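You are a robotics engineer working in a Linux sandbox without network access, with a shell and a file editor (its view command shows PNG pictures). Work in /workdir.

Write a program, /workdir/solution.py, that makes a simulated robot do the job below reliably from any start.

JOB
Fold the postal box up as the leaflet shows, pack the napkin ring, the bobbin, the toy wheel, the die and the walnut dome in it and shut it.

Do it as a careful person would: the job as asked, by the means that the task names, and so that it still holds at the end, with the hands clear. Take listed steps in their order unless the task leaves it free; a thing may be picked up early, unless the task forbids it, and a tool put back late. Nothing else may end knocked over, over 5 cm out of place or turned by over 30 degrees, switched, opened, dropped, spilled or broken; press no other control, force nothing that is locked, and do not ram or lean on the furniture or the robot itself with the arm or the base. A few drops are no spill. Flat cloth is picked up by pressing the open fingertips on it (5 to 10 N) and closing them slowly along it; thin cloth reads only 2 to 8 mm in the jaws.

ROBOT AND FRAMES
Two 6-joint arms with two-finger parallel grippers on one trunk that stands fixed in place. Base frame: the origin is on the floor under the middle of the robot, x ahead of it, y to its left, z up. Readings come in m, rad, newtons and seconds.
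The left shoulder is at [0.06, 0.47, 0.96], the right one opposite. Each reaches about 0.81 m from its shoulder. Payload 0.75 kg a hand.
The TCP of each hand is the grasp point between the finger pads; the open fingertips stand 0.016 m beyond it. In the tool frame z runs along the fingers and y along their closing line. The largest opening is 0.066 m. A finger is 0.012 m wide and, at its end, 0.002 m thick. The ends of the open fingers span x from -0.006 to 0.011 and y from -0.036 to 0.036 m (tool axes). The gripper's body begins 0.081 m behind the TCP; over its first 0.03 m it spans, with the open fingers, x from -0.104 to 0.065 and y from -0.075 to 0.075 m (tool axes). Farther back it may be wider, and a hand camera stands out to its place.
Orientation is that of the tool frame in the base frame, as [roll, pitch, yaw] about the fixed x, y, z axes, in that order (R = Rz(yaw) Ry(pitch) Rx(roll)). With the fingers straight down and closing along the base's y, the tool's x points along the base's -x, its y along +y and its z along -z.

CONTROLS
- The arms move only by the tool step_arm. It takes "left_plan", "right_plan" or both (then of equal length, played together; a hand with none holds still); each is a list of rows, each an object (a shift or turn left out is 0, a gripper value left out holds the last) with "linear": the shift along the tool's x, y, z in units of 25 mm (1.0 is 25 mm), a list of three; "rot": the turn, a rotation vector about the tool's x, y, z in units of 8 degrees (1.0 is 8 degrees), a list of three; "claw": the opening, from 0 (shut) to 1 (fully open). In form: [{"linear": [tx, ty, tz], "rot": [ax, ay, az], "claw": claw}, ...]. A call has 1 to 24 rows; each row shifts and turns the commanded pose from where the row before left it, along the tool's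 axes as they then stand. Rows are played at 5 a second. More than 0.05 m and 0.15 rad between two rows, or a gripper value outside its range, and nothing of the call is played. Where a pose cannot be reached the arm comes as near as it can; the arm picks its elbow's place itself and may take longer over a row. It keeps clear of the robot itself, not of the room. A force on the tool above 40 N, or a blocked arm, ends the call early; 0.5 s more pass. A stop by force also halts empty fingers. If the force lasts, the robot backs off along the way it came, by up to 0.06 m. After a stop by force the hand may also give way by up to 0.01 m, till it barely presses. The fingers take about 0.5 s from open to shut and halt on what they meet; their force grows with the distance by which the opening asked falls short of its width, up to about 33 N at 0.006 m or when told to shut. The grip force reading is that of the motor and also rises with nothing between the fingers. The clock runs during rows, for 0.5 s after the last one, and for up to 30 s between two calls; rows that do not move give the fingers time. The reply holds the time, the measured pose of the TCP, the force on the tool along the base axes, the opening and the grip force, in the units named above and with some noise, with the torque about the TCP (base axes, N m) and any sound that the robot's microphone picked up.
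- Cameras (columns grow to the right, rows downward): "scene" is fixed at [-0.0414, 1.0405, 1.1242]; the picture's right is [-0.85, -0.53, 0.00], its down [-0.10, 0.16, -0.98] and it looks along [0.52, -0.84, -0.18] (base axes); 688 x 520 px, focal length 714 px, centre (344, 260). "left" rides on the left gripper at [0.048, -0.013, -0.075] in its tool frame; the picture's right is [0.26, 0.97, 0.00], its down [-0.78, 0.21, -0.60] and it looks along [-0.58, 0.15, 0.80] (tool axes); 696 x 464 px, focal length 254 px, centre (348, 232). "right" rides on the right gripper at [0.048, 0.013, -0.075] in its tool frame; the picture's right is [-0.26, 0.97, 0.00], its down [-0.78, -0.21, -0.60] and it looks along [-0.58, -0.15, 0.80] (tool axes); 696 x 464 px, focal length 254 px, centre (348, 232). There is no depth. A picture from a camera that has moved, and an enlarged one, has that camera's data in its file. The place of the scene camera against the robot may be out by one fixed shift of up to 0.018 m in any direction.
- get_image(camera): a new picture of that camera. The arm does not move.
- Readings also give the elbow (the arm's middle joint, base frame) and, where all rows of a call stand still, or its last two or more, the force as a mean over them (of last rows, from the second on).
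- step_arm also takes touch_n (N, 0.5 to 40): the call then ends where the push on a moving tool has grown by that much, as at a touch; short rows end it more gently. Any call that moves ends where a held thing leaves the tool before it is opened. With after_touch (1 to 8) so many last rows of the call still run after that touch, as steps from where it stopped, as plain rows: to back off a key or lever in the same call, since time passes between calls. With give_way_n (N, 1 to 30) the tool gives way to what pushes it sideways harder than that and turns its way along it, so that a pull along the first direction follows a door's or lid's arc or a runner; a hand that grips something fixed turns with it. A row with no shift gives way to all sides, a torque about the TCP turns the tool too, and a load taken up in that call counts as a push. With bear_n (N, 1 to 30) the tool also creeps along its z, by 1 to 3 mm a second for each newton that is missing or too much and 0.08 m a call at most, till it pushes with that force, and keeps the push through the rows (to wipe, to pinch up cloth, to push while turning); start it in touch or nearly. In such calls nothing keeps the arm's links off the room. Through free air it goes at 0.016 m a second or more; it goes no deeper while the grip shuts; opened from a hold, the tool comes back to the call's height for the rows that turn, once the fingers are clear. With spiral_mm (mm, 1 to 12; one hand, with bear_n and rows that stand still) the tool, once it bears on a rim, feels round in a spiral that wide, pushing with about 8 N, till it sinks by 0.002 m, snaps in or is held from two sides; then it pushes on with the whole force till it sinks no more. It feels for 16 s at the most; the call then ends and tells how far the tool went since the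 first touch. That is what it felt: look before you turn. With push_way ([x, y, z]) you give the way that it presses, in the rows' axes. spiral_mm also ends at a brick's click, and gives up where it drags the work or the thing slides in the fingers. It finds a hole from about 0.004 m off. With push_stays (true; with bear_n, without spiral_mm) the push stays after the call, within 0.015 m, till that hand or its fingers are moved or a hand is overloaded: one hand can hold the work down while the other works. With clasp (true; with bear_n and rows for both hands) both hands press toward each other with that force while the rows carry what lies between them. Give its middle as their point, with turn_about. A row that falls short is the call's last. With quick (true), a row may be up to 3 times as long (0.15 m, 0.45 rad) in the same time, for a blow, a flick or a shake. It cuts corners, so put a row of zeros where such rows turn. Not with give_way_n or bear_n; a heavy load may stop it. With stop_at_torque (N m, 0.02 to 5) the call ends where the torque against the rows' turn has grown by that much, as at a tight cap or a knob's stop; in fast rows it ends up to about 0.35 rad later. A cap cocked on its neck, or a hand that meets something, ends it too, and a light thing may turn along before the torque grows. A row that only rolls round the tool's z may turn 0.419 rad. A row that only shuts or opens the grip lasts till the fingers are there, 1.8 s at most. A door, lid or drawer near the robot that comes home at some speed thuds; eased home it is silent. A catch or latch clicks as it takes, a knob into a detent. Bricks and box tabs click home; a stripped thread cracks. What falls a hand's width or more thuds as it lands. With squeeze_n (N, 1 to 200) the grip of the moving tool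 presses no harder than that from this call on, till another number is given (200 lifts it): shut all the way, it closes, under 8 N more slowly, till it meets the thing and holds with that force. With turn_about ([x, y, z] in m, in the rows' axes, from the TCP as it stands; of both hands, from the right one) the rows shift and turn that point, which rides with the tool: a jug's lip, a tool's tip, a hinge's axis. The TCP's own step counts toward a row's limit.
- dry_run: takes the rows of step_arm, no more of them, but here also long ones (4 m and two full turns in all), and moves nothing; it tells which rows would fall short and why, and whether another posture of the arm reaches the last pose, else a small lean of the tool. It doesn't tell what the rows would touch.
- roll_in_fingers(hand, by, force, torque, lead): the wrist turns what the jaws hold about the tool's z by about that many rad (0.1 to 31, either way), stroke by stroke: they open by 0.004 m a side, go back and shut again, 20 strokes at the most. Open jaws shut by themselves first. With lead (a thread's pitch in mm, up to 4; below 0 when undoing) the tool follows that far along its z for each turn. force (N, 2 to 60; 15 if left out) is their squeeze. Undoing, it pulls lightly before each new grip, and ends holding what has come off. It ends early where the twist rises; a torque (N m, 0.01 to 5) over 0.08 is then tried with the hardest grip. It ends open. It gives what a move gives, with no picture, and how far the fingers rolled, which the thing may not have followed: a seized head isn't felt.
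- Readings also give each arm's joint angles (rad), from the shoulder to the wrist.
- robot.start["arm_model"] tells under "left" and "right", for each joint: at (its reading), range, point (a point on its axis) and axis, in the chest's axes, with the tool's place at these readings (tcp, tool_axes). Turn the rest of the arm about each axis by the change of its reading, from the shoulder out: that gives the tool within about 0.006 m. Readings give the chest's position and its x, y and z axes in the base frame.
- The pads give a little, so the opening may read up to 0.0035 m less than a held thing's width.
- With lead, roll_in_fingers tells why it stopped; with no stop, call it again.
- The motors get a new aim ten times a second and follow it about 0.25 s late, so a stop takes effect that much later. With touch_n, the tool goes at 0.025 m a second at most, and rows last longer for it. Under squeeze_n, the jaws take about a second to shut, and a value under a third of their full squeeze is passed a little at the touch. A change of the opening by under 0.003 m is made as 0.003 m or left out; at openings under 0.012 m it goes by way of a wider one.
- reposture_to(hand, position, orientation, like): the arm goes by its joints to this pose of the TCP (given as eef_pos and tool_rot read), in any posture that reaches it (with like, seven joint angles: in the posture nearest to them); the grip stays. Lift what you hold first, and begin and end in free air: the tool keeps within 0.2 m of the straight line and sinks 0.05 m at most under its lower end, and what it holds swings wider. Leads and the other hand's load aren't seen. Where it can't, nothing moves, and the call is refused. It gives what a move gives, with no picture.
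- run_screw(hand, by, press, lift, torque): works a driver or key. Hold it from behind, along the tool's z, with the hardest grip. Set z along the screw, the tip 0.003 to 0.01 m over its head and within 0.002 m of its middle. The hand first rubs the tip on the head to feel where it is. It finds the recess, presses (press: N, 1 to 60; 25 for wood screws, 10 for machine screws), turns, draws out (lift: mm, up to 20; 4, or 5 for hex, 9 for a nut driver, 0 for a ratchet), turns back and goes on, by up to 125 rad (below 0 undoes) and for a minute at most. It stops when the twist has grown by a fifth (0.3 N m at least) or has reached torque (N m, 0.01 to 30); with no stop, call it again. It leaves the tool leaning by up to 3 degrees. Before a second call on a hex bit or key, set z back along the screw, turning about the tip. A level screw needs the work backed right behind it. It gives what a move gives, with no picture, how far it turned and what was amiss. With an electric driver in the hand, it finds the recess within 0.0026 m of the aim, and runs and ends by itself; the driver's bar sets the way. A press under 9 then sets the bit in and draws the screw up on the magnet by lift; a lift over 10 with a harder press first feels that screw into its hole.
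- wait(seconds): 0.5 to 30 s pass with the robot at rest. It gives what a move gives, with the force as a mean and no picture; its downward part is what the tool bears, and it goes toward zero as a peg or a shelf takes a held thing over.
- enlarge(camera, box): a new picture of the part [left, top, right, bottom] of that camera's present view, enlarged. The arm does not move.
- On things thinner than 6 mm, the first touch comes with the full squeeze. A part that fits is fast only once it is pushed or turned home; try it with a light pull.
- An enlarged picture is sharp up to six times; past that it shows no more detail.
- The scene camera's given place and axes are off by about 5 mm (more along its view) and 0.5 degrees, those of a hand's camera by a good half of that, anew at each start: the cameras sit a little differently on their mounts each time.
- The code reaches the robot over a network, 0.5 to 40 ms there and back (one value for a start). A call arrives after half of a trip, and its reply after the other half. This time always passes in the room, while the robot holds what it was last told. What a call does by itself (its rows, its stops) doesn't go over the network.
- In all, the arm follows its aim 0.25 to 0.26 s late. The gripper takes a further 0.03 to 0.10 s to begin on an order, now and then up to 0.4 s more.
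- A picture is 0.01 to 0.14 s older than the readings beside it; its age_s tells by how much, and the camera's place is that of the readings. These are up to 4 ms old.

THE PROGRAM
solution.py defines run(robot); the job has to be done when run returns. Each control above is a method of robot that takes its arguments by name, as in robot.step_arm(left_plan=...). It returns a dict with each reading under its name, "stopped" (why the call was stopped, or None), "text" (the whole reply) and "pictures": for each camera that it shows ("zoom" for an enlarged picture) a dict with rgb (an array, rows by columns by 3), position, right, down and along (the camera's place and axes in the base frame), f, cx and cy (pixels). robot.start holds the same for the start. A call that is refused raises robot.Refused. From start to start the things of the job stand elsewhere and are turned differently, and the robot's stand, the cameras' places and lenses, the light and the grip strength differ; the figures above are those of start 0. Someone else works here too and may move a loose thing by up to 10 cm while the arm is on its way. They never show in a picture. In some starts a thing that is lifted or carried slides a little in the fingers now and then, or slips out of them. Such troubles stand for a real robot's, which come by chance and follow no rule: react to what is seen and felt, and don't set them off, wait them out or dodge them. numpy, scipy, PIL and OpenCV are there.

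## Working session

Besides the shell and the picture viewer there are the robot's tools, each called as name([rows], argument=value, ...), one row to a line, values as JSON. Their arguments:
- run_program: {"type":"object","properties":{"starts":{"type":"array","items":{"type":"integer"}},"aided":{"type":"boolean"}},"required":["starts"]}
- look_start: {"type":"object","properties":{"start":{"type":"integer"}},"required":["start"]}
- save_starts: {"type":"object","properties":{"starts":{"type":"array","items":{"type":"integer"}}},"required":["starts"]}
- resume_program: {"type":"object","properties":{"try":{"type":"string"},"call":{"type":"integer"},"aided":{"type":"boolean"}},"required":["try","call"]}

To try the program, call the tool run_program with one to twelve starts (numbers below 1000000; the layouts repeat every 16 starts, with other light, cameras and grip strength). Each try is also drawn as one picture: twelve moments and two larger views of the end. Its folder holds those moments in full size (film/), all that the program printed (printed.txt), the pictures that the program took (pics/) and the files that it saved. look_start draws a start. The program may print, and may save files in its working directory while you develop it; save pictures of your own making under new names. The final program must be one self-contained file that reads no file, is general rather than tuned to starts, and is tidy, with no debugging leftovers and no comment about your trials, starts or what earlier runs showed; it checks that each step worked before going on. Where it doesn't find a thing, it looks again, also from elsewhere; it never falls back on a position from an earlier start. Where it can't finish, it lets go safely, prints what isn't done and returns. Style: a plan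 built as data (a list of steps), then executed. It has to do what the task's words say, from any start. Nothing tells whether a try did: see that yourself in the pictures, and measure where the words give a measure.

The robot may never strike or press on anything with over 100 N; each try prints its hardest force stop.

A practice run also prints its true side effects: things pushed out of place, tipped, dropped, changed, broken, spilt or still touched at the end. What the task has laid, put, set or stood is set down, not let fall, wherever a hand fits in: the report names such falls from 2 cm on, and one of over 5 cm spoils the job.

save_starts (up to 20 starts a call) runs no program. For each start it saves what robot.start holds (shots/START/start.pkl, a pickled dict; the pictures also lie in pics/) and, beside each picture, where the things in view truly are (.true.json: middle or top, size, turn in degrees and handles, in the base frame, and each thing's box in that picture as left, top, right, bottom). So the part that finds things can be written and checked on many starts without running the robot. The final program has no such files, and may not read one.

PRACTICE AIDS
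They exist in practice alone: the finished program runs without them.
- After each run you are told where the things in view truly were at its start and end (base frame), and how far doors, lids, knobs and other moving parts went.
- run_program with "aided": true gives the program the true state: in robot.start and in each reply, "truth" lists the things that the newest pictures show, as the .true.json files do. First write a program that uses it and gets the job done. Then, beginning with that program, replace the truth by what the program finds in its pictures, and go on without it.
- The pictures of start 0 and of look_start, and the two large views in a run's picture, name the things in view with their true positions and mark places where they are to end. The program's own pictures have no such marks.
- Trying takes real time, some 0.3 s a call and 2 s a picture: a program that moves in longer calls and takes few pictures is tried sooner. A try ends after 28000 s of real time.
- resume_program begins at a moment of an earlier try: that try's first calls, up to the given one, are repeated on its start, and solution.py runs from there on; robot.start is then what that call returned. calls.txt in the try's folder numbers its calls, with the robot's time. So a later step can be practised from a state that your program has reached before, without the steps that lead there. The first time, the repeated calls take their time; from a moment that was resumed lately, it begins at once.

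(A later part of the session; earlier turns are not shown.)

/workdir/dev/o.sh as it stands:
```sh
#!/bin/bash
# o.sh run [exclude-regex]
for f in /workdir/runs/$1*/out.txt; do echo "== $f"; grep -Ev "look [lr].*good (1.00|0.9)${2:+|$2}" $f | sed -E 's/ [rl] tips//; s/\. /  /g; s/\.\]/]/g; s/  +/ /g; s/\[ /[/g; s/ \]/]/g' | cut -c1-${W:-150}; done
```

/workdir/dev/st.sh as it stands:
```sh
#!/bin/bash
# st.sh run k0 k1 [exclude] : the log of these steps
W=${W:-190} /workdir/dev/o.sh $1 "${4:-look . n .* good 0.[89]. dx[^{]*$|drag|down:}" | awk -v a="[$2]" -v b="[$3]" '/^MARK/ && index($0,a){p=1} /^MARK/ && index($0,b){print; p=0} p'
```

```bash
cd /workdir; cat src/i_fold.py
```

```text
# ---------------------------------------------------------------- folding a panel with one hand
# One fingertip pins the card beside the crease while the other takes the panel's edge up and over.
# Figures here are in mm and degrees.

LEVERS = {"side": 43, "wing": 35, "flap": 34, "inner wall": 43.5}


def sin(degrees):
    return np.sin(degrees * DEG)


def cos(degrees):
    return np.cos(degrees * DEG)


def bend(angles, name):
    """How far a panel is folded. The inner wall's two creases count as one."""
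    return (angles[name] + (name == "inner wall") * angles["wall top"]) / DEG


def bent(angles, name, degrees):
    if name == "inner wall":
        return {**angles, name: degrees * DEG / 2, "wall top": degrees * DEG / 2}
    return {**angles, name: degrees * DEG}


def springs_back(name, peak):
    """The angle that a panel comes to rest at after being folded so far."""
    return 0.585 * (peak - (28 if name == "inner wall" else 14)) + 3


def jaw_gap(length, angle, pin, tilt):
    """The opening at which the outer finger touches the panel, the inner tip being so far from the crease."""
    along, normal = np.array([cos(angle), sin(angle)]), np.array([sin(angle), -cos(angle)])
    pts = np.r_[np.linspace(0, length, 200)[:, None] * along + 1.5 * normal, [length * along - 1.5 * normal]]
    across, up = ((pts - (-pin, 1.5)) @ [[cos(tilt), -sin(tilt)], [sin(tilt), cos(tilt)]]).T
    return np.max((across - np.tan(5.5 * DEG) * up)[up >= 0], initial=0)


def following(length, pin, start, first_tilt, tilt):
    """The panel's angle while its edge keeps its place on the tilting finger."""
    up = length * sin(start - first_tilt) + pin * (sin(tilt) - sin(first_tilt))
    return tilt + np.arcsin(np.clip(up / length, -1, 1)) / DEG


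def prying(length, pin, start, first_tilt, most):
    """The tilts that lift the edge till closing the fingers can take over."""
    tilts = [first_tilt]
    while tilts[-1] < most and (len(tilts) < 3 or following(length, pin, start, first_tilt, tilts[-1]) - tilts[-1] < 38):
        tilts.append(min(most, tilts[-1] + min(1 + 0.25 * (tilts[-1] - first_tilt), 3)))
    return tilts[1:]


def rolling(length, pin, tilt, angle, end, most):
    """Pairs of tilt and panel angle that roll the panel over, so that the outer tip at last keeps its place on it."""
    def on_arc(a):
        return np.arctan2(lever * sin(a), pin + lever * cos(a)) / DEG

    lever = np.clip(pin * sin(most), 0.6 * length, 0.77 * length)
    top = min(most, on_arc(np.arange(90, 180)).max())
    angles = np.linspace(angle, end, int(max((top - tilt) / 3.5, (end - angle) / 7)) + 2)[1:]
    ramp = tilt + (top - tilt) * np.minimum((angles - angle) / max(min(end, top + 70) - angle, 25), 1)
    return np.column_stack([np.where(angles > 125, np.minimum(ramp, on_arc(angles)), ramp), angles])


class Jaws:
    """Poses of a hand that closes across a crease. Places are given outwards and upwards from the crease."""

    def __init__(self, name, angles, along, flip, lean):
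        two = name == "inner wall"
        at, self.out, self.up, self.axis = crease("wall top" if two else name, angles)
        self.at = at + (self.axis * along + self.out * 3.5 * two) * MM
        self.flip, self.lean = flip, lean

    def inner(self, tilt, opening, out, up=None):
        T = turn(self.axis * tilt * DEG)
        R = axes(T @ -self.up, self.flip * (T @ self.out)) @ turn(Y_ * self.lean * DEG)
        up = (1.5 + max(0, 2 * sin(tilt)) if up is None else up) + 4.8 * abs(sin(self.lean))
        return self.at + (self.out * out + self.up * up) * MM - R @ (TIP - Y_ * self.flip * opening * MM / 2), R, opening * MM

    def outer(self, tilt, opening, out, up=-1.5):
        return self.inner(tilt, opening, out - opening * cos(tilt), up - opening * sin(tilt))

    def landed(self, world, arm):
        """The same jaws at the place along the crease where the hand has come down."""
        jaws = copy(self)
        jaws.at = self.at + self.axis * ((world.point_in_box(arm.tip()) - self.at) @ self.axis)
        return jaws

    def tip(self, world, arm, finger):
        """Where the inner (-1) or outer (1) fingertip is."""
        at = (world.point_in_box(arm.tip(finger * self.flip)) - self.at) / MM
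        return at @ self.out, at @ self.up - 4.8 * abs(sin(self.lean))


class Fold:
    """One stroke, repeated if need be, that leaves a panel resting at no less than an angle."""

    tries = 8

    def __init__(self, name, least, aim, exact=False):
        self.name, self.least, self.aim, self.exact = name, least, aim, exact
        self.length = next(length for kind, length in LEVERS.items() if kind in name)
        self.what = f"fold the {name} to {least} degrees"
        self.panels = ["wall top"] * (name == "inner wall") + [name]
        self.stiff = exact and "side" in name                   # its ears meet the flat walls, so it needs a long lever
        self.extra = 0.0                                        # what the last stroke fell short by
        self.harder = 0.0                                       # too light a pinch drops the edge, too hard slides the card

    def done(self, world):
        return bend(world.angles, self.name) >= self.least

    def result(self, angles):
        return self.left_at(angles, self.aim)

    def left_at(self, angles, degrees):
        """The card's angles after a stroke. The flat walls bend a side's ears back as it goes over."""
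        ears = {NAMES[k]: -13 * DEG for k in CARRIED[self.name][1:] if self.stiff}
        return bent({**angles, **ears}, self.name, max(degrees, bend(angles, self.name)))

    def reach(self, start):
        """Where the outer tip passes the edge and comes down, the opening, the first tilt and the stroke's last angle."""
        passing = self.length * cos(start) + 4 + 2 * sin(start)
        out = passing - 4 * self.stiff
        opening = 66 if self.stiff else min(66, out + self.length + 2)
        end = 150 if self.stiff else 180 if opening - out > 0.85 * self.length else 135
        if self.exact:
            end = min(end, (self.aim + self.extra - springs_back(self.name, 0)) / 0.585 + 4)
        return passing, out, opening, -np.arcsin(3 / opening) / DEG, end

    def ways(self, angles):
        start = bend(angles, self.name)
        passing, out, opening, first, end = self.reach(start)
        pin, ways = opening - out, []
        others = panel_solids(angles, 8 * MM, [NAMES[k] for k in CARRIED[self.name]])
        near = panel_solids(angles, 3 * MM, [NAMES[k] for k in CARRIED[self.name]] + ["wall top"])
        rims = edge_points(angles, ~np.isin(EDGE_PANEL, CARRIED[self.name]))[0]
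        tilts = (44, 39, 34) if start < 50 else (40, 35, 30) if self.stiff else (35, 30)
        places = (0,) if "wall" in self.name else (0, 25, -25)
        for most, along, flip, lean in product(tilts, places, (1, -1), (0, 10, -10, 20, -20, 30, -30)):
            jaws = Jaws(self.name, angles, along, flip, lean)
            last = min(end, most + 90)
            poses = [jaws.outer(first, opening, passing, 60), jaws.outer(first, opening, out),
                     jaws.inner(most * 0.6, opening - 10, -pin), jaws.inner(most, jaw_gap(self.length, last, pin, most), -pin)]
            gap = min(distance(rims, hand_solids(*pose)[:len(HAND_BLOCKS)]).min() for pose in poses[1:]) / MM
            cost = (abs(lean) / 40) ** 2 + abs(along) / 250 + (tilts[0] - most) / 35 + max(0, 12 - gap) / 40
            way = Way(poses, cost, [jaws.at, jaws.at - jaws.out * pin * MM], jaws=jaws, most=most)
            if gap > 6 and way.room(others, near) > 0:
                ways.append(way)
        return ways

    def do(self, world, way):
        arm, jaws, length = world.arms[way.hand], way.jaws, self.length
        passing, out, opening, tilt, end = self.reach(bend(world.angles, self.name))
        world.travel(arm.hand, world.to_base(jaws.outer(tilt, opening, passing, 60)))
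        world.look(arm.hand, self.panels)
        start = angle = bend(world.angles, self.name)
        if self.done(world):
            return
        passing, out, opening, tilt, end = self.reach(start)
        landing = world.to_base((jaws.at + jaws.out * out * MM, np.eye(3)))[0]
        under = 4 * (start < 10 and distance(landing, [world.table]) > 14 * MM)     # beyond the table's edge
        tilt -= np.arcsin(under / opening) / DEG
        finger = -jaws.flip * (1 if under else 0.4)
        pose = world.to_base(jaws.outer(tilt, opening, out, -1.5 - under))
        arm.move([world.to_base(jaws.outer(tilt, opening, passing, 30)), raised(pose, 12 * MM)], free=True)
        arm.settle(*raised(pose, 9 * MM)[:2], tries=1)
        arm.move([pose], step=3 * MM, rest=0)
        arm.bear(pose, 11, finger, (1,))
        jaws, opening = jaws.landed(world, arm), arm.width / MM
        pin = -jaws.tip(world, arm, -1)[0]
        note(world, arm, "touch")
        pose, arm.opening = world.to_base(jaws.inner(tilt, opening, -pin)), arm.width
        if start - tilt < 38:
            pose = world.to_base(jaws.inner(tilt, min(opening - 3.1, jaw_gap(length, start, pin, tilt) + 1), -pin))
            arm.press([pose], 11, finger, squeeze_n=8)
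            arm.boost = min(arm.boost, 3)
        arm.bear(pose, 26 if start - tilt < 38 else 20, finger, (0.8, 1))
        note(world, arm, "down")
        pin = -jaws.tip(world, arm, -1)[0]
        inner = -pin
        if start - tilt < 38:
            tilt, angle, pin, inner = self.pry(world, arm, jaws, start, tilt, pin, way.most)
        if angle - tilt > 33:
            tilt, angle = self.roll(world, arm, jaws, tilt, angle, pin, inner, end, way.most)
        opening, inner = min(66, arm.width / MM + 8), jaws.tip(world, arm, -1)[0]
        arm.opening = arm.width + MM
        arm.press([world.to_base(jaws.inner(tilt, opening, inner))], 12, -jaws.flip)
        arm.move([world.to_base(jaws.inner(tilt, opening, inner, 10)), world.to_base(jaws.inner(0, 66, inner, 60))],
                 step=10 * MM, spin=5 * DEG)
        world.angles = self.left_at(world.angles, springs_back(self.name, angle))
        world.disturbed()
        was = world.to_base((jaws.at, np.eye(3)))[0]
        world.inspect(arm.hand, self.panels)
        if bend(world.angles, self.name) < 5:
            slid = (world.point_in_box(was) - jaws.at) @ jaws.out > 3 * MM
            self.harder = -2 if slid or self.harder > 4 else self.harder + 2.5
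        if start > 50:
            self.extra = np.clip(self.extra + self.aim - bend(world.angles, self.name), 0, 12)

    def pry(self, world, arm, jaws, start, first, pin, most):
        """Pinch the edge lightly and tilt the hand about the inner tip."""
        def gap(t):
            return jaw_gap(self.length, following(self.length, pin, start, first, t), pin, t)

        squeeze, tilt = 17 + max(43 - self.length, 0) / 4 + self.harder * (start < 5) - 0.3 * (start - first), first
        arm.grip((gap(first) - 10) * MM, squeeze_n=squeeze)
        for _ in range(3):
            if arm.squeeze < 0.6 * squeeze:
                arm.grip(arm.opening)
        inner, inwards = jaws.tip(world, arm, -1)[0], -box_frame(world.place)[1] @ jaws.out
        pin += np.clip(arm.width / MM - gap(first) + 1.5, -8, 0)
        tilts = prying(self.length, pin, start, first, most)
        for part in np.array_split(tilts, max(1, len(tilts) // 3)):
            off = arm.width / MM - gap(tilt)
            shut = min(arm.opening, (gap(part[-1]) + off - 6) * MM)
            shut = arm.opening if arm.opening - shut < 0.1 * MM else min(shut, arm.opening - 3.1 * MM)
            arm.play([(arm.joints_for(*world.to_base(jaws.inner(t, gap(t) + off, inner))[:2]), shut, 28, -jaws.flip,
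                       inwards * np.interp(t - first, (0, 3, 8, 28), (0, 6, 6, 4))) for t in part],
                     squeeze_n=max(4, squeeze - 0.5 * max(0, part.mean() - 8)))
            arm.adapt(28)
            tilt = part[-1]
            note(world, arm, f"pry {tilt:.0f} {gap(tilt) + off:.1f}", 2)
            lost = arm.width / MM - gap(tilt) - off
            if lost < -3 and arm.squeeze > 7 and arm.width > arm.opening + 2 * MM:      # the card has slid, but is still held
                pin, squeeze = pin + lost, squeeze - 3
            elif lost < -4:
                break
        return tilt, following(self.length, pin, start, first, tilt), pin, inner

    def roll(self, world, arm, jaws, tilt, angle, pin, inner, end, most):
        """Close the fingers to take the panel over, then let it come back slowly."""
        def at(t, a, tight=1.5):
            gap = min(66, jaw_gap(self.length, a, pin, t))
            return *world.to_base(jaws.inner(t, gap - tight / 2, inner))[:2], max(gap - tight, 0) * MM

        angles = np.arange(angle, max(end, angle + 1))
        angle = angles[np.argmin([abs(jaw_gap(self.length, a, pin, tilt) - arm.width / MM) for a in angles])]
        arm.opening, path, passed = arm.width, rolling(self.length, pin, tilt, angle, max(end, angle + 1), most), []
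        for part in np.array_split(path, (len(path) + 3) // 4):
            arm.press([at(*step) for step in part], 21 if part[-1][1] < 162 else 13, -jaws.flip, squeeze_n=12, spin=5 * DEG)
            passed += list(part)
            note(world, arm, f"roll {part[-1][0]:.0f} {part[-1][1]:.0f} {arm.opening / MM:.1f}", 2)
            if arm.width - arm.opening > 5 * MM:
                break
        peak, arm.opening = passed[-1][1], arm.width
        if self.stiff and peak > 140:
            peak = self.crush(world, arm, jaws, passed[-1][0])
        loose = max(max(t for t, _ in passed) + 35, springs_back(self.name, peak) + 8)
        back = [step for step in passed[::-1] if step[1] > loose][1::2]
        back.append((back[-1][0] if back else passed[-1][0], min(loose, peak)))
        arm.boost = min(arm.boost, 2)
        arm.press([at(*step, 0) for step in back], 15, -jaws.flip, spin=6 * DEG, step=8 * MM)
        return back[-1][0], peak

    def crush(self, world, arm, jaws, tilt):
        """Bear on the panel with the outer fingertip alone. Gives the angle that it goes to."""
        out, up = jaws.tip(world, arm, 1)
        pose = world.to_base(jaws.outer(tilt - 12, arm.width / MM, out - 1.5, up - 3))
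        arm.boost = 0.0
        for force in (20, 25 + self.extra / 3, 28 + self.extra / 3, 28 + self.extra / 3):
            if arm.force[2] < 28:
                arm.press([pose], force, jaws.flip, squeeze_n=22, spin=6.5 * DEG)
                arm.boost = min(arm.boost, 3)
                note(world, arm, "crush")
        out, up = jaws.tip(world, arm, 1)
        return np.arctan2(up - 3, out) / DEG
```

```bash
cd /workdir; dev/st.sh 117_start53 2 3 'zzzz' | cut -c1-175; dev/st.sh 117_start60 2 3 'zzzz' | cut -c1-175;  dev/st.sh 117_start58 1 2 'zzzz' | cut -c1-175
```

```text
MARK 64 158s 339s [2] fold the right side to 84 degrees
 route from [0.023 0.424] 38 -> [0.178 0.341] 56 right cost 0.10 score 0.75 {'most': 40} (1, 0)
 66 spot toy wheel 0.94 moved [0 -0.8] err [-0.3 -1.1] {'wal': 5.8, 'bob': 15.9, 'toy': 1.8, 'die': 5.1, 'nap': 18.5}
 69 took toy wheel: [277.2 59.8 6] [271.5 20.6 6.2] lag [-0.7 2.3 -0.2] F [-5 -1 1] w 39.7/0.0 sq 16
 75 left toy wheel: [317.2 -73.8 64.1] [308.8 -132.9 64.2] lag [1.1 0.6 4.8] F [10 -2 -2] w 59.7/59.7 sq 0
 route from [0.023 0.424] 38 -> [0.178 0.341] 56 right cost 0.10 score 0.75 {'most': 40} (1, 0)
 T 80 {right side: 76, toy wheel: (0.632, -0.163, 0.75, 0)}
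 80 spot napkin ring 0.88 moved [-6 -2.3] err [-6.8 -1.1] {'wal': 27.8, 'bob': 28.2, 'toy': 22.7, 'die': 28.3, 'nap': 4.3}
 83 took napkin ring: [267.8 130.4 6.7] [300.8 155 6.6] lag [0.8 0.7 -0] F [-0 2 2] w 41.2/0.0 sq 16
 89 left napkin ring: [422.4 155.6 66.5] [459.8 204 66.8] lag [1 -1.7 4.5] F [1 -8 -1] w 61.2/61.2 sq 0
 route from [0.023 0.424] 38 -> here right cost 0.00 score 0.43 {'most': 40} (1, 0)
 T 94 {right side: 75, right back ear: -21, back wall: 0, napkin ring: (0.564, 0.132, 0.754, 0)}
 98 touch: [-0.9 93.3 -2] [-0.8 27.7 1] lag [0.9 0.3 0.5] F [-4 0 8] w 65.7/66.0 sq 0
 100 down: [-0.9 93.2 -2.1] [-0.9 27.7 0.9] lag [0.1 0.1 0.6] F [-0 0 18] w 65.5/65.7 sq 0
 101 roll 29 101 58.4: [-1.3 89 32.2] [-0.4 30.9 1.1] lag [-0.2 -6.5 -0] F [-6 13 26] w 65.9/58.4 sq 13
 T 106 {right side: 79, right back ear: -30, back wall: 1}
 route from [0.021 0.428] 37 -> [0.198 0.341] 44 right cost 0.00 score 0.38 {'most': 40} (1, 0)
 108 spot walnut dome 0.91 moved [-0.8 0.7] err [1.3 0.4] {'wal': 2.9, 'bob': 6.7, 'toy': 5.2, 'die': 9.9, 'nap': 19.6}
 111 took walnut dome: [284.1 -36.8 4.3] [248.3 -51.6 4.3] lag [0.8 0.5 1.2] F [-3 0 1] w 38.8/0.0 sq 17
 117 left walnut dome: [287.2 -69.8 65.7] [233.1 -92.5 66] lag [0.7 0.1 2.9] F [-1 -0 -3] w 58.7/58.8 sq 0
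 route from [0.021 0.428] 37 -> [0.198 0.353] 44 right cost 0.00 score 1.15 {'most': 40} (1, 0)
 T 121 {right side: 78, walnut dome: (0.574, -0.192, 0.754, 0)}
 121 spot bobbin 0.93 moved [0 -0.8] err [0.1 1.9] {'wal': 11.9, 'bob': 3.1, 'toy': 11.2, 'die': 14.4, 'nap': 21.3}
 124 took bobbin: [346.3 15.3 21.2] [366 41.1 21.5] lag [-2.7 0.5 -2.1] F [-3 -0 2] w 32.5/0.0 sq 16
 130 left bobbin: [265.4 -163.2 74.1] [313.7 -142.9 73.5] lag [0.8 0.8 6] F [9 -1 -3] w 52.4/52.5 sq 0
 route from [0.021 0.428] 37 -> [0.198 0.353] 44 right cost 0.00 score 1.15 {'most': 40} (1, 0)
 T 134 {right back ear: -27, lid: -1, bobbin: (0.645, -0.233, 0.756, 0)}
 STOP 140 stopped in row 5 (right hand): the force on the tool passed its limit at 40 N (the readings are from after the stop); th
Trying to fold the right side to 84 degrees: a move of the right arm was stopped in row 5 (right hand): the force on the tool passed its limit at 40 N (the readings are from a
 T 145 {back wall: 0, lid: 0, box: (0.317, -0.268, 42.0, 0)}
 items die 1.9 0.94 [-0.6 -0] toy 2.4 0.92 [-0.6 -0] bob 2.8 0.92 [0.4 0.5] nap 7.1 0.81 [-0.6 2] wal 7.3 0.73 [1.4 -0.5]
 route from [0.033 0.418] 42 -> [0.178 0.353] 56 right cost 0.00 score 0.98 {'most': 40} (1, 0)
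 T 153 {right side: 77, right back ear: -26}
 STOP 159 stopped in row 7 (right hand): the force on the tool passed its limit at 40 N (the readings are from after the stop); th
Trying to fold the right side to 84 degrees: a move of the right arm was stopped in row 7 (right hand): the force on the tool passed its limit at 40 N (the readings are from a
 T 164 {right back ear: -25, front wall: 1, box: (0.318, -0.239, 52.0, 0)}
 T 168 {right side: 76}
 items toy 2.1 0.93 [-0.3 1.6] die 2.3 0.92 [-0.3 1.6] bob 2.7 0.92 [-0.8 0.6] nap 6.9 0.82 [-0.3 3.6] wal 8.3 0.69 [0.2 0.1]
 T 171 {front wall: 0}
 items toy 2.1 0.93 [-0.5 1.3] die 2.3 0.92 [-0.5 1.3] wal 2.4 0.92 [-0 2.8] bob 2.7 0.92 [-1 0.3] nap 6.9 0.82 [-0.5 3.3]
 route from [0.055 0.4] 52 -> [0.178 0.353] 56 right cost 0.00 score 0.98 {'most': 40} (1, 0)
 T 174 {right back ear: -23}
 STOP 180 stopped in row 4 (right hand): the force on the tool passed its limit at 40 N (the readings are from after the stop); th
Trying to fold the right side to 84 degrees: a move of the right arm was stopped in row 4 (right hand): the force on the tool passed its limit at 40 N (the readings are from a
 T 185 {right side: 75, right back ear: -22, front wall: 1, box: (0.318, -0.234, 53.0, 0)}
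 items die 2.0 0.93 [-0.7 -0.4] bob 2.3 0.94 [-0.7 1.1] toy 2.4 0.92 [-0.7 1.1] nap 6.0 0.84 [0.8 2.6] wal 7.9 0.71 [1.3 -0.9]
 T 192 {right side: 74}
 items die 2.0 0.93 [-1.1 -0.4] bob 2.3 0.94 [-1.1 1.1] toy 2.4 0.92 [-1.1 1.1] wal 2.8 0.90 [-0.6 2.6] nap 6.0 0.84 [0.4 2.6]
 route from [0.058 0.394] 53 -> [0.178 0.353] 56 right cost 0.00 score 0.98 {'most': 40} (1, 0)
 T 195 {right back ear: -20}
 STOP 201 stopped in row 4 (right hand): the force on the tool passed its limit at 40 N (the readings are from after the stop); th
Trying to fold the right side to 84 degrees: a move of the right arm was stopped in row 4 (right hand): the force on the tool passed its limit at 40 N (the readings are from a
 T 206 {right side: 73, right back ear: -19}
 items toy 2.3 0.92 [-0.2 -0] wal 2.7 0.91 [0.3 -0] die 3.3 0.87 [-0.2 -1.5] bob 3.9 0.89 [-1.7 -1.5]
 213 look: no fit
 items toy 2.3 0.92 [-0.2 -0] wal 2.7 0.91 [0.3 -0] die 3.3 0.87 [-0.2 -1.5] bob 3.9 0.89 [-1.7 -1.5] nap 7.9 0.75 [-1.7 -1.5]
 route from [0.059 0.393] 53 -> [0.178 0.353] 56 right cost 0.00 score 0.98 {'most': 40} (1, 0)
 T 217 {right side: 71, right back ear: -17}
 STOP 223 stopped in row 4 (right hand): the force on the tool passed its limit at 40 N (the readings are from after the stop); th
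Trying to fold the right side to 84 degrees: a move of the right arm was stopped in row 4 (right hand): the force on the tool passed its limit at 40 N (the readings are from a
 T 228 {right side: 70, right back ear: -15, box: (0.319, -0.23, 54.0, 0)}
 T 232 {right side: 68}
 items die 2.2 0.92 [0 -0.5] toy 2.4 0.92 [0 0] bob 2.6 0.92 [0 0] nap 6.2 0.84 [0 1.5] wal 8.4 0.68 [0.5 -0.5]
 items wal 2.1 0.94 [0.2 0.8] die 2.2 0.92 [-0.3 -0.7] toy 2.4 0.92 [-0.3 -0.2] bob 2.6 0.92 [-0.3 -0.2] nap 6.2 0.84 [-0.3 1.3]
 route from [0.061 0.394] 54 -> [0.178 0.353] 56 right cost 0.00 score 0.98 {'most': 40} (1, 0)
 T 237 {right side: 66, right back ear: -13}
 242 drag: [36.2 9.2 0.8] [-18.7 8.7 1] lag [1.9 -0.4 0.6] F [-11 -3 17] w 54.9/56.0 sq 0
 243 drag: [77.1 17.2 0.6] [21.7 15.4 0.7] lag [-0.8 -0.5 0.9] F [-9 -1 9] w 55.5/56.0 sq 0
 244 drag: [113.3 23.3 1] [58.2 20.8 1.2] lag [0.8 1 0.4] F [-11 -1 15] w 55.1/56.0 sq 0
 T 247 {right side: 48, right back ear: -6, front wall: 0, box: (0.367, -0.128, 56.0, 0)}
 doubt 0.9 247 look r n 188 good 0.86 dx [9 1.3 -0.2] err [5.1 -0.5] 0.6 
 route from [0.167 0.356] 57 -> here right cost 0.00 score 1.30 {'most': 40} (1, 0)
 250 look r n 114 good 0.88 dx [1.2 -2.9 -0.9] err [3.4 0] 0.8 {'right side': (56, 48)}
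 254 touch: [-0.4 105.2 -3.8] [-0.3 39.4 -0.6] lag [0.3 1.6 2.2] F [-0 0 6] w 65.9/66.0 sq 0
 255 down: [-0.4 105 -3.7] [-0.2 39.2 -0.6] lag [-0 0.2 2.2] F [2 1 20] w 65.9/65.9 sq 0
 256 roll 19 83 55.8: [-0.6 93.9 18.5] [-0.3 39.5 0.2] lag [0 -0.8 1.8] F [-2 1 19] w 57.4/55.8 sq 0
 257 roll 40 110 45.0: [-0.5 73.9 29.5] [-0.4 40.2 1.4] lag [0 -0.3 2] F [-2 2 22] w 43.9/45.0 sq 0
 258 roll 40 130 31.5: [-0.5 64.3 21.2] [-0.4 40.7 1.4] lag [0.1 -1 1.8] F [-1 2 21] w 30.8/31.5 sq 0
 259 roll 36 150 21.9: [-0.5 59.2 14.9] [-0.6 41 1.6] lag [0.2 -1.7 1.1] F [2 0 21] w 22.6/21.9 sq 4
 STOP 260 stopped in row 1 (right hand): the held thing left the tool; the commanded pose is now the measured one
 262 crush: [-0.4 59 13.2] [-0.3 37.8 3.6] lag [0 -0.9 -1] F [-1 2 23] w 23.2/22.6 sq 6
 263 crush: [-0.4 58.4 12.5] [-0.3 36.7 3.1] lag [0 -0.3 -0.5] F [1 2 28] w 23.6/22.6 sq 7
 T 268 {right side: 83, right back ear: -16, right front ear: -8}
 route from [0.166 0.359] 56 -> here right cost 0.00 score 1.30 {'most': 40} (1, 0)
 270 look r n 134 good 0.88 dx [-0.4 0.2 -0.1] err [4.7 -0.7] 0.3 {'right side': (84, 83)}
 274 touch: [0 86.3 -2.7] [-0.2 21.5 0.2] lag [0.1 1.2 1.3] F [-2 0 10] w 64.8/66.0 sq 0
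 276 down: [-0 86 -2.7] [-0.2 21.3 0.1] lag [0 0.3 1.3] F [-5 1 16] w 64.8/64.8 sq 0
 277 roll 32 108 59.9: [-0.9 73.3 32.7] [0.2 22.2 1.5] lag [0.2 -1 1.4] F [-2 1 20] w 59.9/59.9 sq 0
 278 roll 33 132 44.3: [-0.3 59.7 25.6] [-0.2 23.6 1.9] lag [0.1 -1.4 1.2] F [-3 3 20] w 43.1/44.3 sq 0
 279 roll 28 150 34.2: [-0.2 55.2 18.3] [-0.4 23.6 1.3] lag [0.2 -2.4 0.9] F [3 0 23] w 35.9/34.2 sq 6
 280 crush: [0.2 53.7 16.1] [0.3 19.8 6.4] lag [-0.3 -0.3 -0.7] F [1 1 22] w 35.3/35.9 sq 4
 281 crush: [0.1 53.1 15.4] [0.3 18.8 6.1] lag [-0.2 0.3 -0.3] F [3 1 30] w 35.5/35.9 sq 5
 T 286 {right side: 87, right back ear: -17, right front ear: -15, box: (0.373, -0.132, 55.0, 0)}
MARK 286 608s 738s [3] fold the left side to 24 degrees
MARK 117 264s 446s [2] fold the right side to 84 degrees
 route from [0.188 0.297] 48 -> here right cost 0.00 score 1.26 {'most': 40} (1, 0)
 123 touch: [-1.5 95.5 -1.8] [-0.6 30.4 1.3] lag [0.9 1.6 0.2] F [-13 -3 14] w 65.1/66.0 sq 0
 124 down: [-1.4 95.5 -1.8] [-0.5 30.7 1.2] lag [-0.1 -0.2 0.4] F [-7 -3 20] w 64.9/65.1 sq 0
 125 roll 24 95 57.8: [-0.7 83.9 24.2] [-1.2 30.3 1.3] lag [-0.1 0.3 1.4] F [0 0 20] w 58.3/57.8 sq 0
 126 roll 40 113 49.5: [-1 66.8 32.4] [-1.1 30 2] lag [-0 1.5 1.7] F [-4 0 20] w 47.7/49.5 sq 0
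 127 roll 40 132 36.9: [-1 57.9 23.9] [-1 31.4 1.8] lag [-0.1 0.5 2] F [-3 -0 21] w 34.5/36.9 sq 0
 128 roll 36 150 26.4: [-0.4 56.8 18.6] [-0.5 34.5 2.2] lag [-0.5 -3.8 0.4] F [2 2 20] w 27.7/26.4 sq 3
 129 crush: [-0.3 57.5 15.4] [-0.6 31.4 3.3] lag [-0.5 -1.6 0.7] F [4 3 22] w 28.8/27.7 sq 6
 130 crush: [-0.4 57.1 14.7] [-0.5 30.1 2.8] lag [-0.5 -1 1.2] F [6 3 24] w 29.5/27.7 sq 6
 131 crush: [-0.6 57 14.4] [-0.6 30 2.5] lag [-0.3 -0.9 1.5] F [5 4 23] w 29.5/27.7 sq 6
 132 crush: [-0.7 56.8 14.1] [-0.8 29.9 2.4] lag [-0.2 -0.8 1.7] F [7 5 20] w 29.3/27.7 sq 6
 STOP 133 stopped in row 3 (right hand): the force on the tool passed its limit at 40 N (the readings are from after the stop); th
Trying to fold the right side to 84 degrees: a move of the right arm was stopped in row 3 (right hand): the force on the tool passed its limit at 40 N (the readings are from a
 T 138 {right side: 86, right front ear: -11, right back ear: -11, box: (0.366, -0.1, 45.0, 0)}
 items wal 2.1 0.93 [2 -1.4] toy 2.6 0.95 [-0.5 -1.9] die 4.8 0.88 [-1 -1.4] nap 6.3 0.83 [-1.5 -2.4]
 items wal 2.1 0.93 [1.8 0] toy 2.6 0.95 [-0.7 -0.5] bob 3.5 0.90 [0.8 -1] die 4.8 0.88 [-1.2 0] nap 6.3 0.83 [-1.7 -1]
MARK 144 309s 475s [3] fold the left side to 24 degrees
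MARK 90 221s 437s [1] fold the right side to 55 degrees
 route from [0.172 0.299] 49 -> here right cost 0.06 score 0.98 {'most': 44} (1, 10)
 96 touch: [-0.3 121.3 -0.9] [-0.4 55.5 2.4] lag [0.3 1.3 0.1] F [-0 1 12] w 65.8/66.0 sq 1
 99 down: [-0.8 117.4 -0.5] [-0.4 55.7 2.1] lag [0.5 -0.7 0.1] F [1 2 18] w 61.7/60.6 sq 0
 101 pry 1 58.0: [-0.6 112.4 3.8] [-0.3 55.5 2.3] lag [-0 0.6 -0] F [3 7 18] w 56.9/49.4 sq 4
 102 roll 17 68 48.5: [-0.1 103.1 17.1] [-0.1 55.4 2.8] lag [-0.4 -0.3 0.2] F [4 1 18] w 49.7/48.5 sq 2
 103 roll 33 95 38.6: [-0 88.5 25.3] [-0.1 54.8 3.5] lag [-0.3 0.4 -0.3] F [0 2 27] w 40.1/38.6 sq 4
 104 roll 44 115 29.4: [-0.4 74.4 22.9] [-0.2 54.7 3.9] lag [-0 1.8 0.8] F [-0 1 24] w 27.4/29.4 sq 0
 STOP 105 stopped in row 3 (right hand): the force on the tool passed its limit at 40 N (the readings are from after the stop); th
Trying to fold the right side to 55 degrees: a move of the right arm was stopped in row 3 (right hand): the force on the tool passed its limit at 40 N (the readings are from a
 T 111 {right side: 66, right back ear: -10, box: (0.358, -0.11, 45.0, 0)}
 items wal 2.0 0.93 [0.6 -0.3] die 2.9 0.89 [-1.4 0.2] toy 5.1 0.85 [0.1 1.2] nap 5.8 0.85 [-0.9 0.7] bob 8.7 0.72 [-1.4 -0.3]
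 items wal 2.0 0.93 [0.7 -0.3] toy 2.2 0.94 [0.2 -0.3] bob 2.8 0.95 [-1.8 0.2] die 2.9 0.89 [-1.3 0.2] nap 5.8 0.85 [-0.8 0.7]
MARK 117 270s 474s [2] fold the right side to 84 degrees
```

```bash
cd /workdir; ls runs/117_start53/p0[01]*.png | tr '\n' ' '; dev/st.sh 117_start53 0 2 'zzzz' | cut -c1-175 | grep -v "pry\|roll"; head -12 runs/117_start53/out.txt | cut -c1-200; python - <<'E'
import cv2,numpy as np
ims=[cv2.imread(f'/workdir/runs/117_start53/p{n:04d}.png') for n in (106,134,145,164)]
cv2.imwrite('/tmp/a.png',np.vstack([np.hstack(ims[:2]),np.hstack(ims[2:])]))
E
```

```text
runs/117_start53/p0003.png runs/117_start53/p0005.png runs/117_start53/p0007.png runs/117_start53/p0011.png runs/117_start53/p0013.png runs/117_start53/p0017.png runs/117_start53/p0022.png runs/117_start53/p0024.png runs/117_start53/p0027.png runs/117_start53/p0044.png runs/117_start53/p0046.png runs/117_start53/p0064.png runs/117_start53/p0066.png runs/117_start53/p0080.png runs/117_start53/p0094.png runs/117_start53/p0106.png runs/117_start53/p0108.png runs/117_start53/p0121.png runs/117_start53/p0134.png runs/117_start53/p0145.png runs/117_start53/p0149.png runs/117_start53/p0153.png runs/117_start53/p0164.png runs/117_start53/p0168.png runs/117_start53/p0171.png runs/117_start53/p0174.png runs/117_start53/p0185.png runs/117_start53/p0189.png runs/117_start53/p0192.png runs/117_start53/p0195.png MARK 24 57s 47s [0] fold the right side to 24 degrees
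 route from [0.028 0.42] 40 -> here right cost 0.06 score 0.97 {'most': 44} (1, 10)
 31 touch: [-0.7 128.2 -1] [-0.2 62.6 2] lag [0.5 0.1 0.4] F [-4 -2 13] w 65.7/66.0 sq 0
 34 down: [-0.4 127.1 -1.1] [0.1 64.3 1.5] lag [-0.3 -1.8 0.7] F [1 4 24] w 62.9/62.6 sq 1
 T 44 {right side: 19, right back ear: -1}
 route from [0.027 0.419] 40 -> here right cost 0.06 score 1.06 {'most': 44} (1, 10)
 50 touch: [-0.5 125.3 -1.1] [-0.4 59.9 2] lag [0.4 0.6 0.4] F [-3 -1 8] w 65.5/66.0 sq 0
 53 down: [-0.1 123.9 -1.1] [0.2 61.2 1.4] lag [-0.5 -2.2 0.8] F [2 6 19] w 62.7/60.9 sq 0
 T 64 {right side: 77, right back ear: -25, back wall: 1, box: (0.313, -0.28, 38.0, 0)}
MARK 64 158s 338s [1] fold the right side to 55 degrees
MARK 64 158s 339s [2] fold the right side to 84 degrees
   T 3 {box: (0.314, -0.273, 40.0, 0), napkin ring: (0.455, 0.01, 0.754, 0), bobbin: (0.572, -0.046, 0.756, 0), toy wheel: (0.501, -0.078, 0.75, 0), die: (0.609, -0.084, 0.755, 0), walnut dome: (0.552
  5 look r n 155 good 1.00 dx [-19.6  -4.5  -1.1] err [-1.4  1.4] -0.3 
  7 look r n 243 good 0.99 dx [-3.1  2.6 -0.9] err [3.8 2.6] -0.6 
  11 look r n 168 good 1.00 dx [-0.3 -0.5 -0. ] err [3.4 2.7] -0.1 
  room angle 44.9 before 0.166 behind 0.326 ends [-0.6   0.53] leaflet 0.35 [ 0.396 -0.384  0.74 ] 225
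  items wal 1.9 0.93 [1.1 3.3] bob 2.0 0.92 [0.6 3.8] toy 2.8 0.89 [-0.4  4.8] die 2.9 0.88 [0.6 2.3] nap 10.7 0.61 [1.6 4.8]
  doubt 1.0  13 look r n 158 good 0.99 dx [-2.1  3.2 -1.3] err [7.6 0.2] 0.6 
  room angle 45.6 before 0.166 behind 0.326 ends [-0.6   0.53] leaflet 0.35 [ 0.408 -0.38   0.74 ] 225
  items wal 1.9 0.93 [-2.1  6.8] bob 2.2 0.92 [-3.6  6.3] die 2.8 0.89 [-3.6  6.3] toy 3.0 0.89 [-3.1  5.8] nap 11.0 0.60 [-5.6  8.8]
  doubt 1.6  17 look l n 194 good 1.00 dx [16.3 -2.6 -0.9] err [ 7.6 -0.5] 0.3 
  room angle 45.8 before 0.166 behind 0.330 ends [-0.6   0.53] leaflet 0.35 [ 0.404 -0.384  0.74 ] 225
  items wal 1.8 0.93 [-0.6  6.5] bob 1.8 0.93 [-2.6  5.5] toy 2.7 0.90 [-3.1  5.5] die 3.0 0.88 [-2.1  5.5] nap 11.2 0.60 [-4.1  7. ]
```

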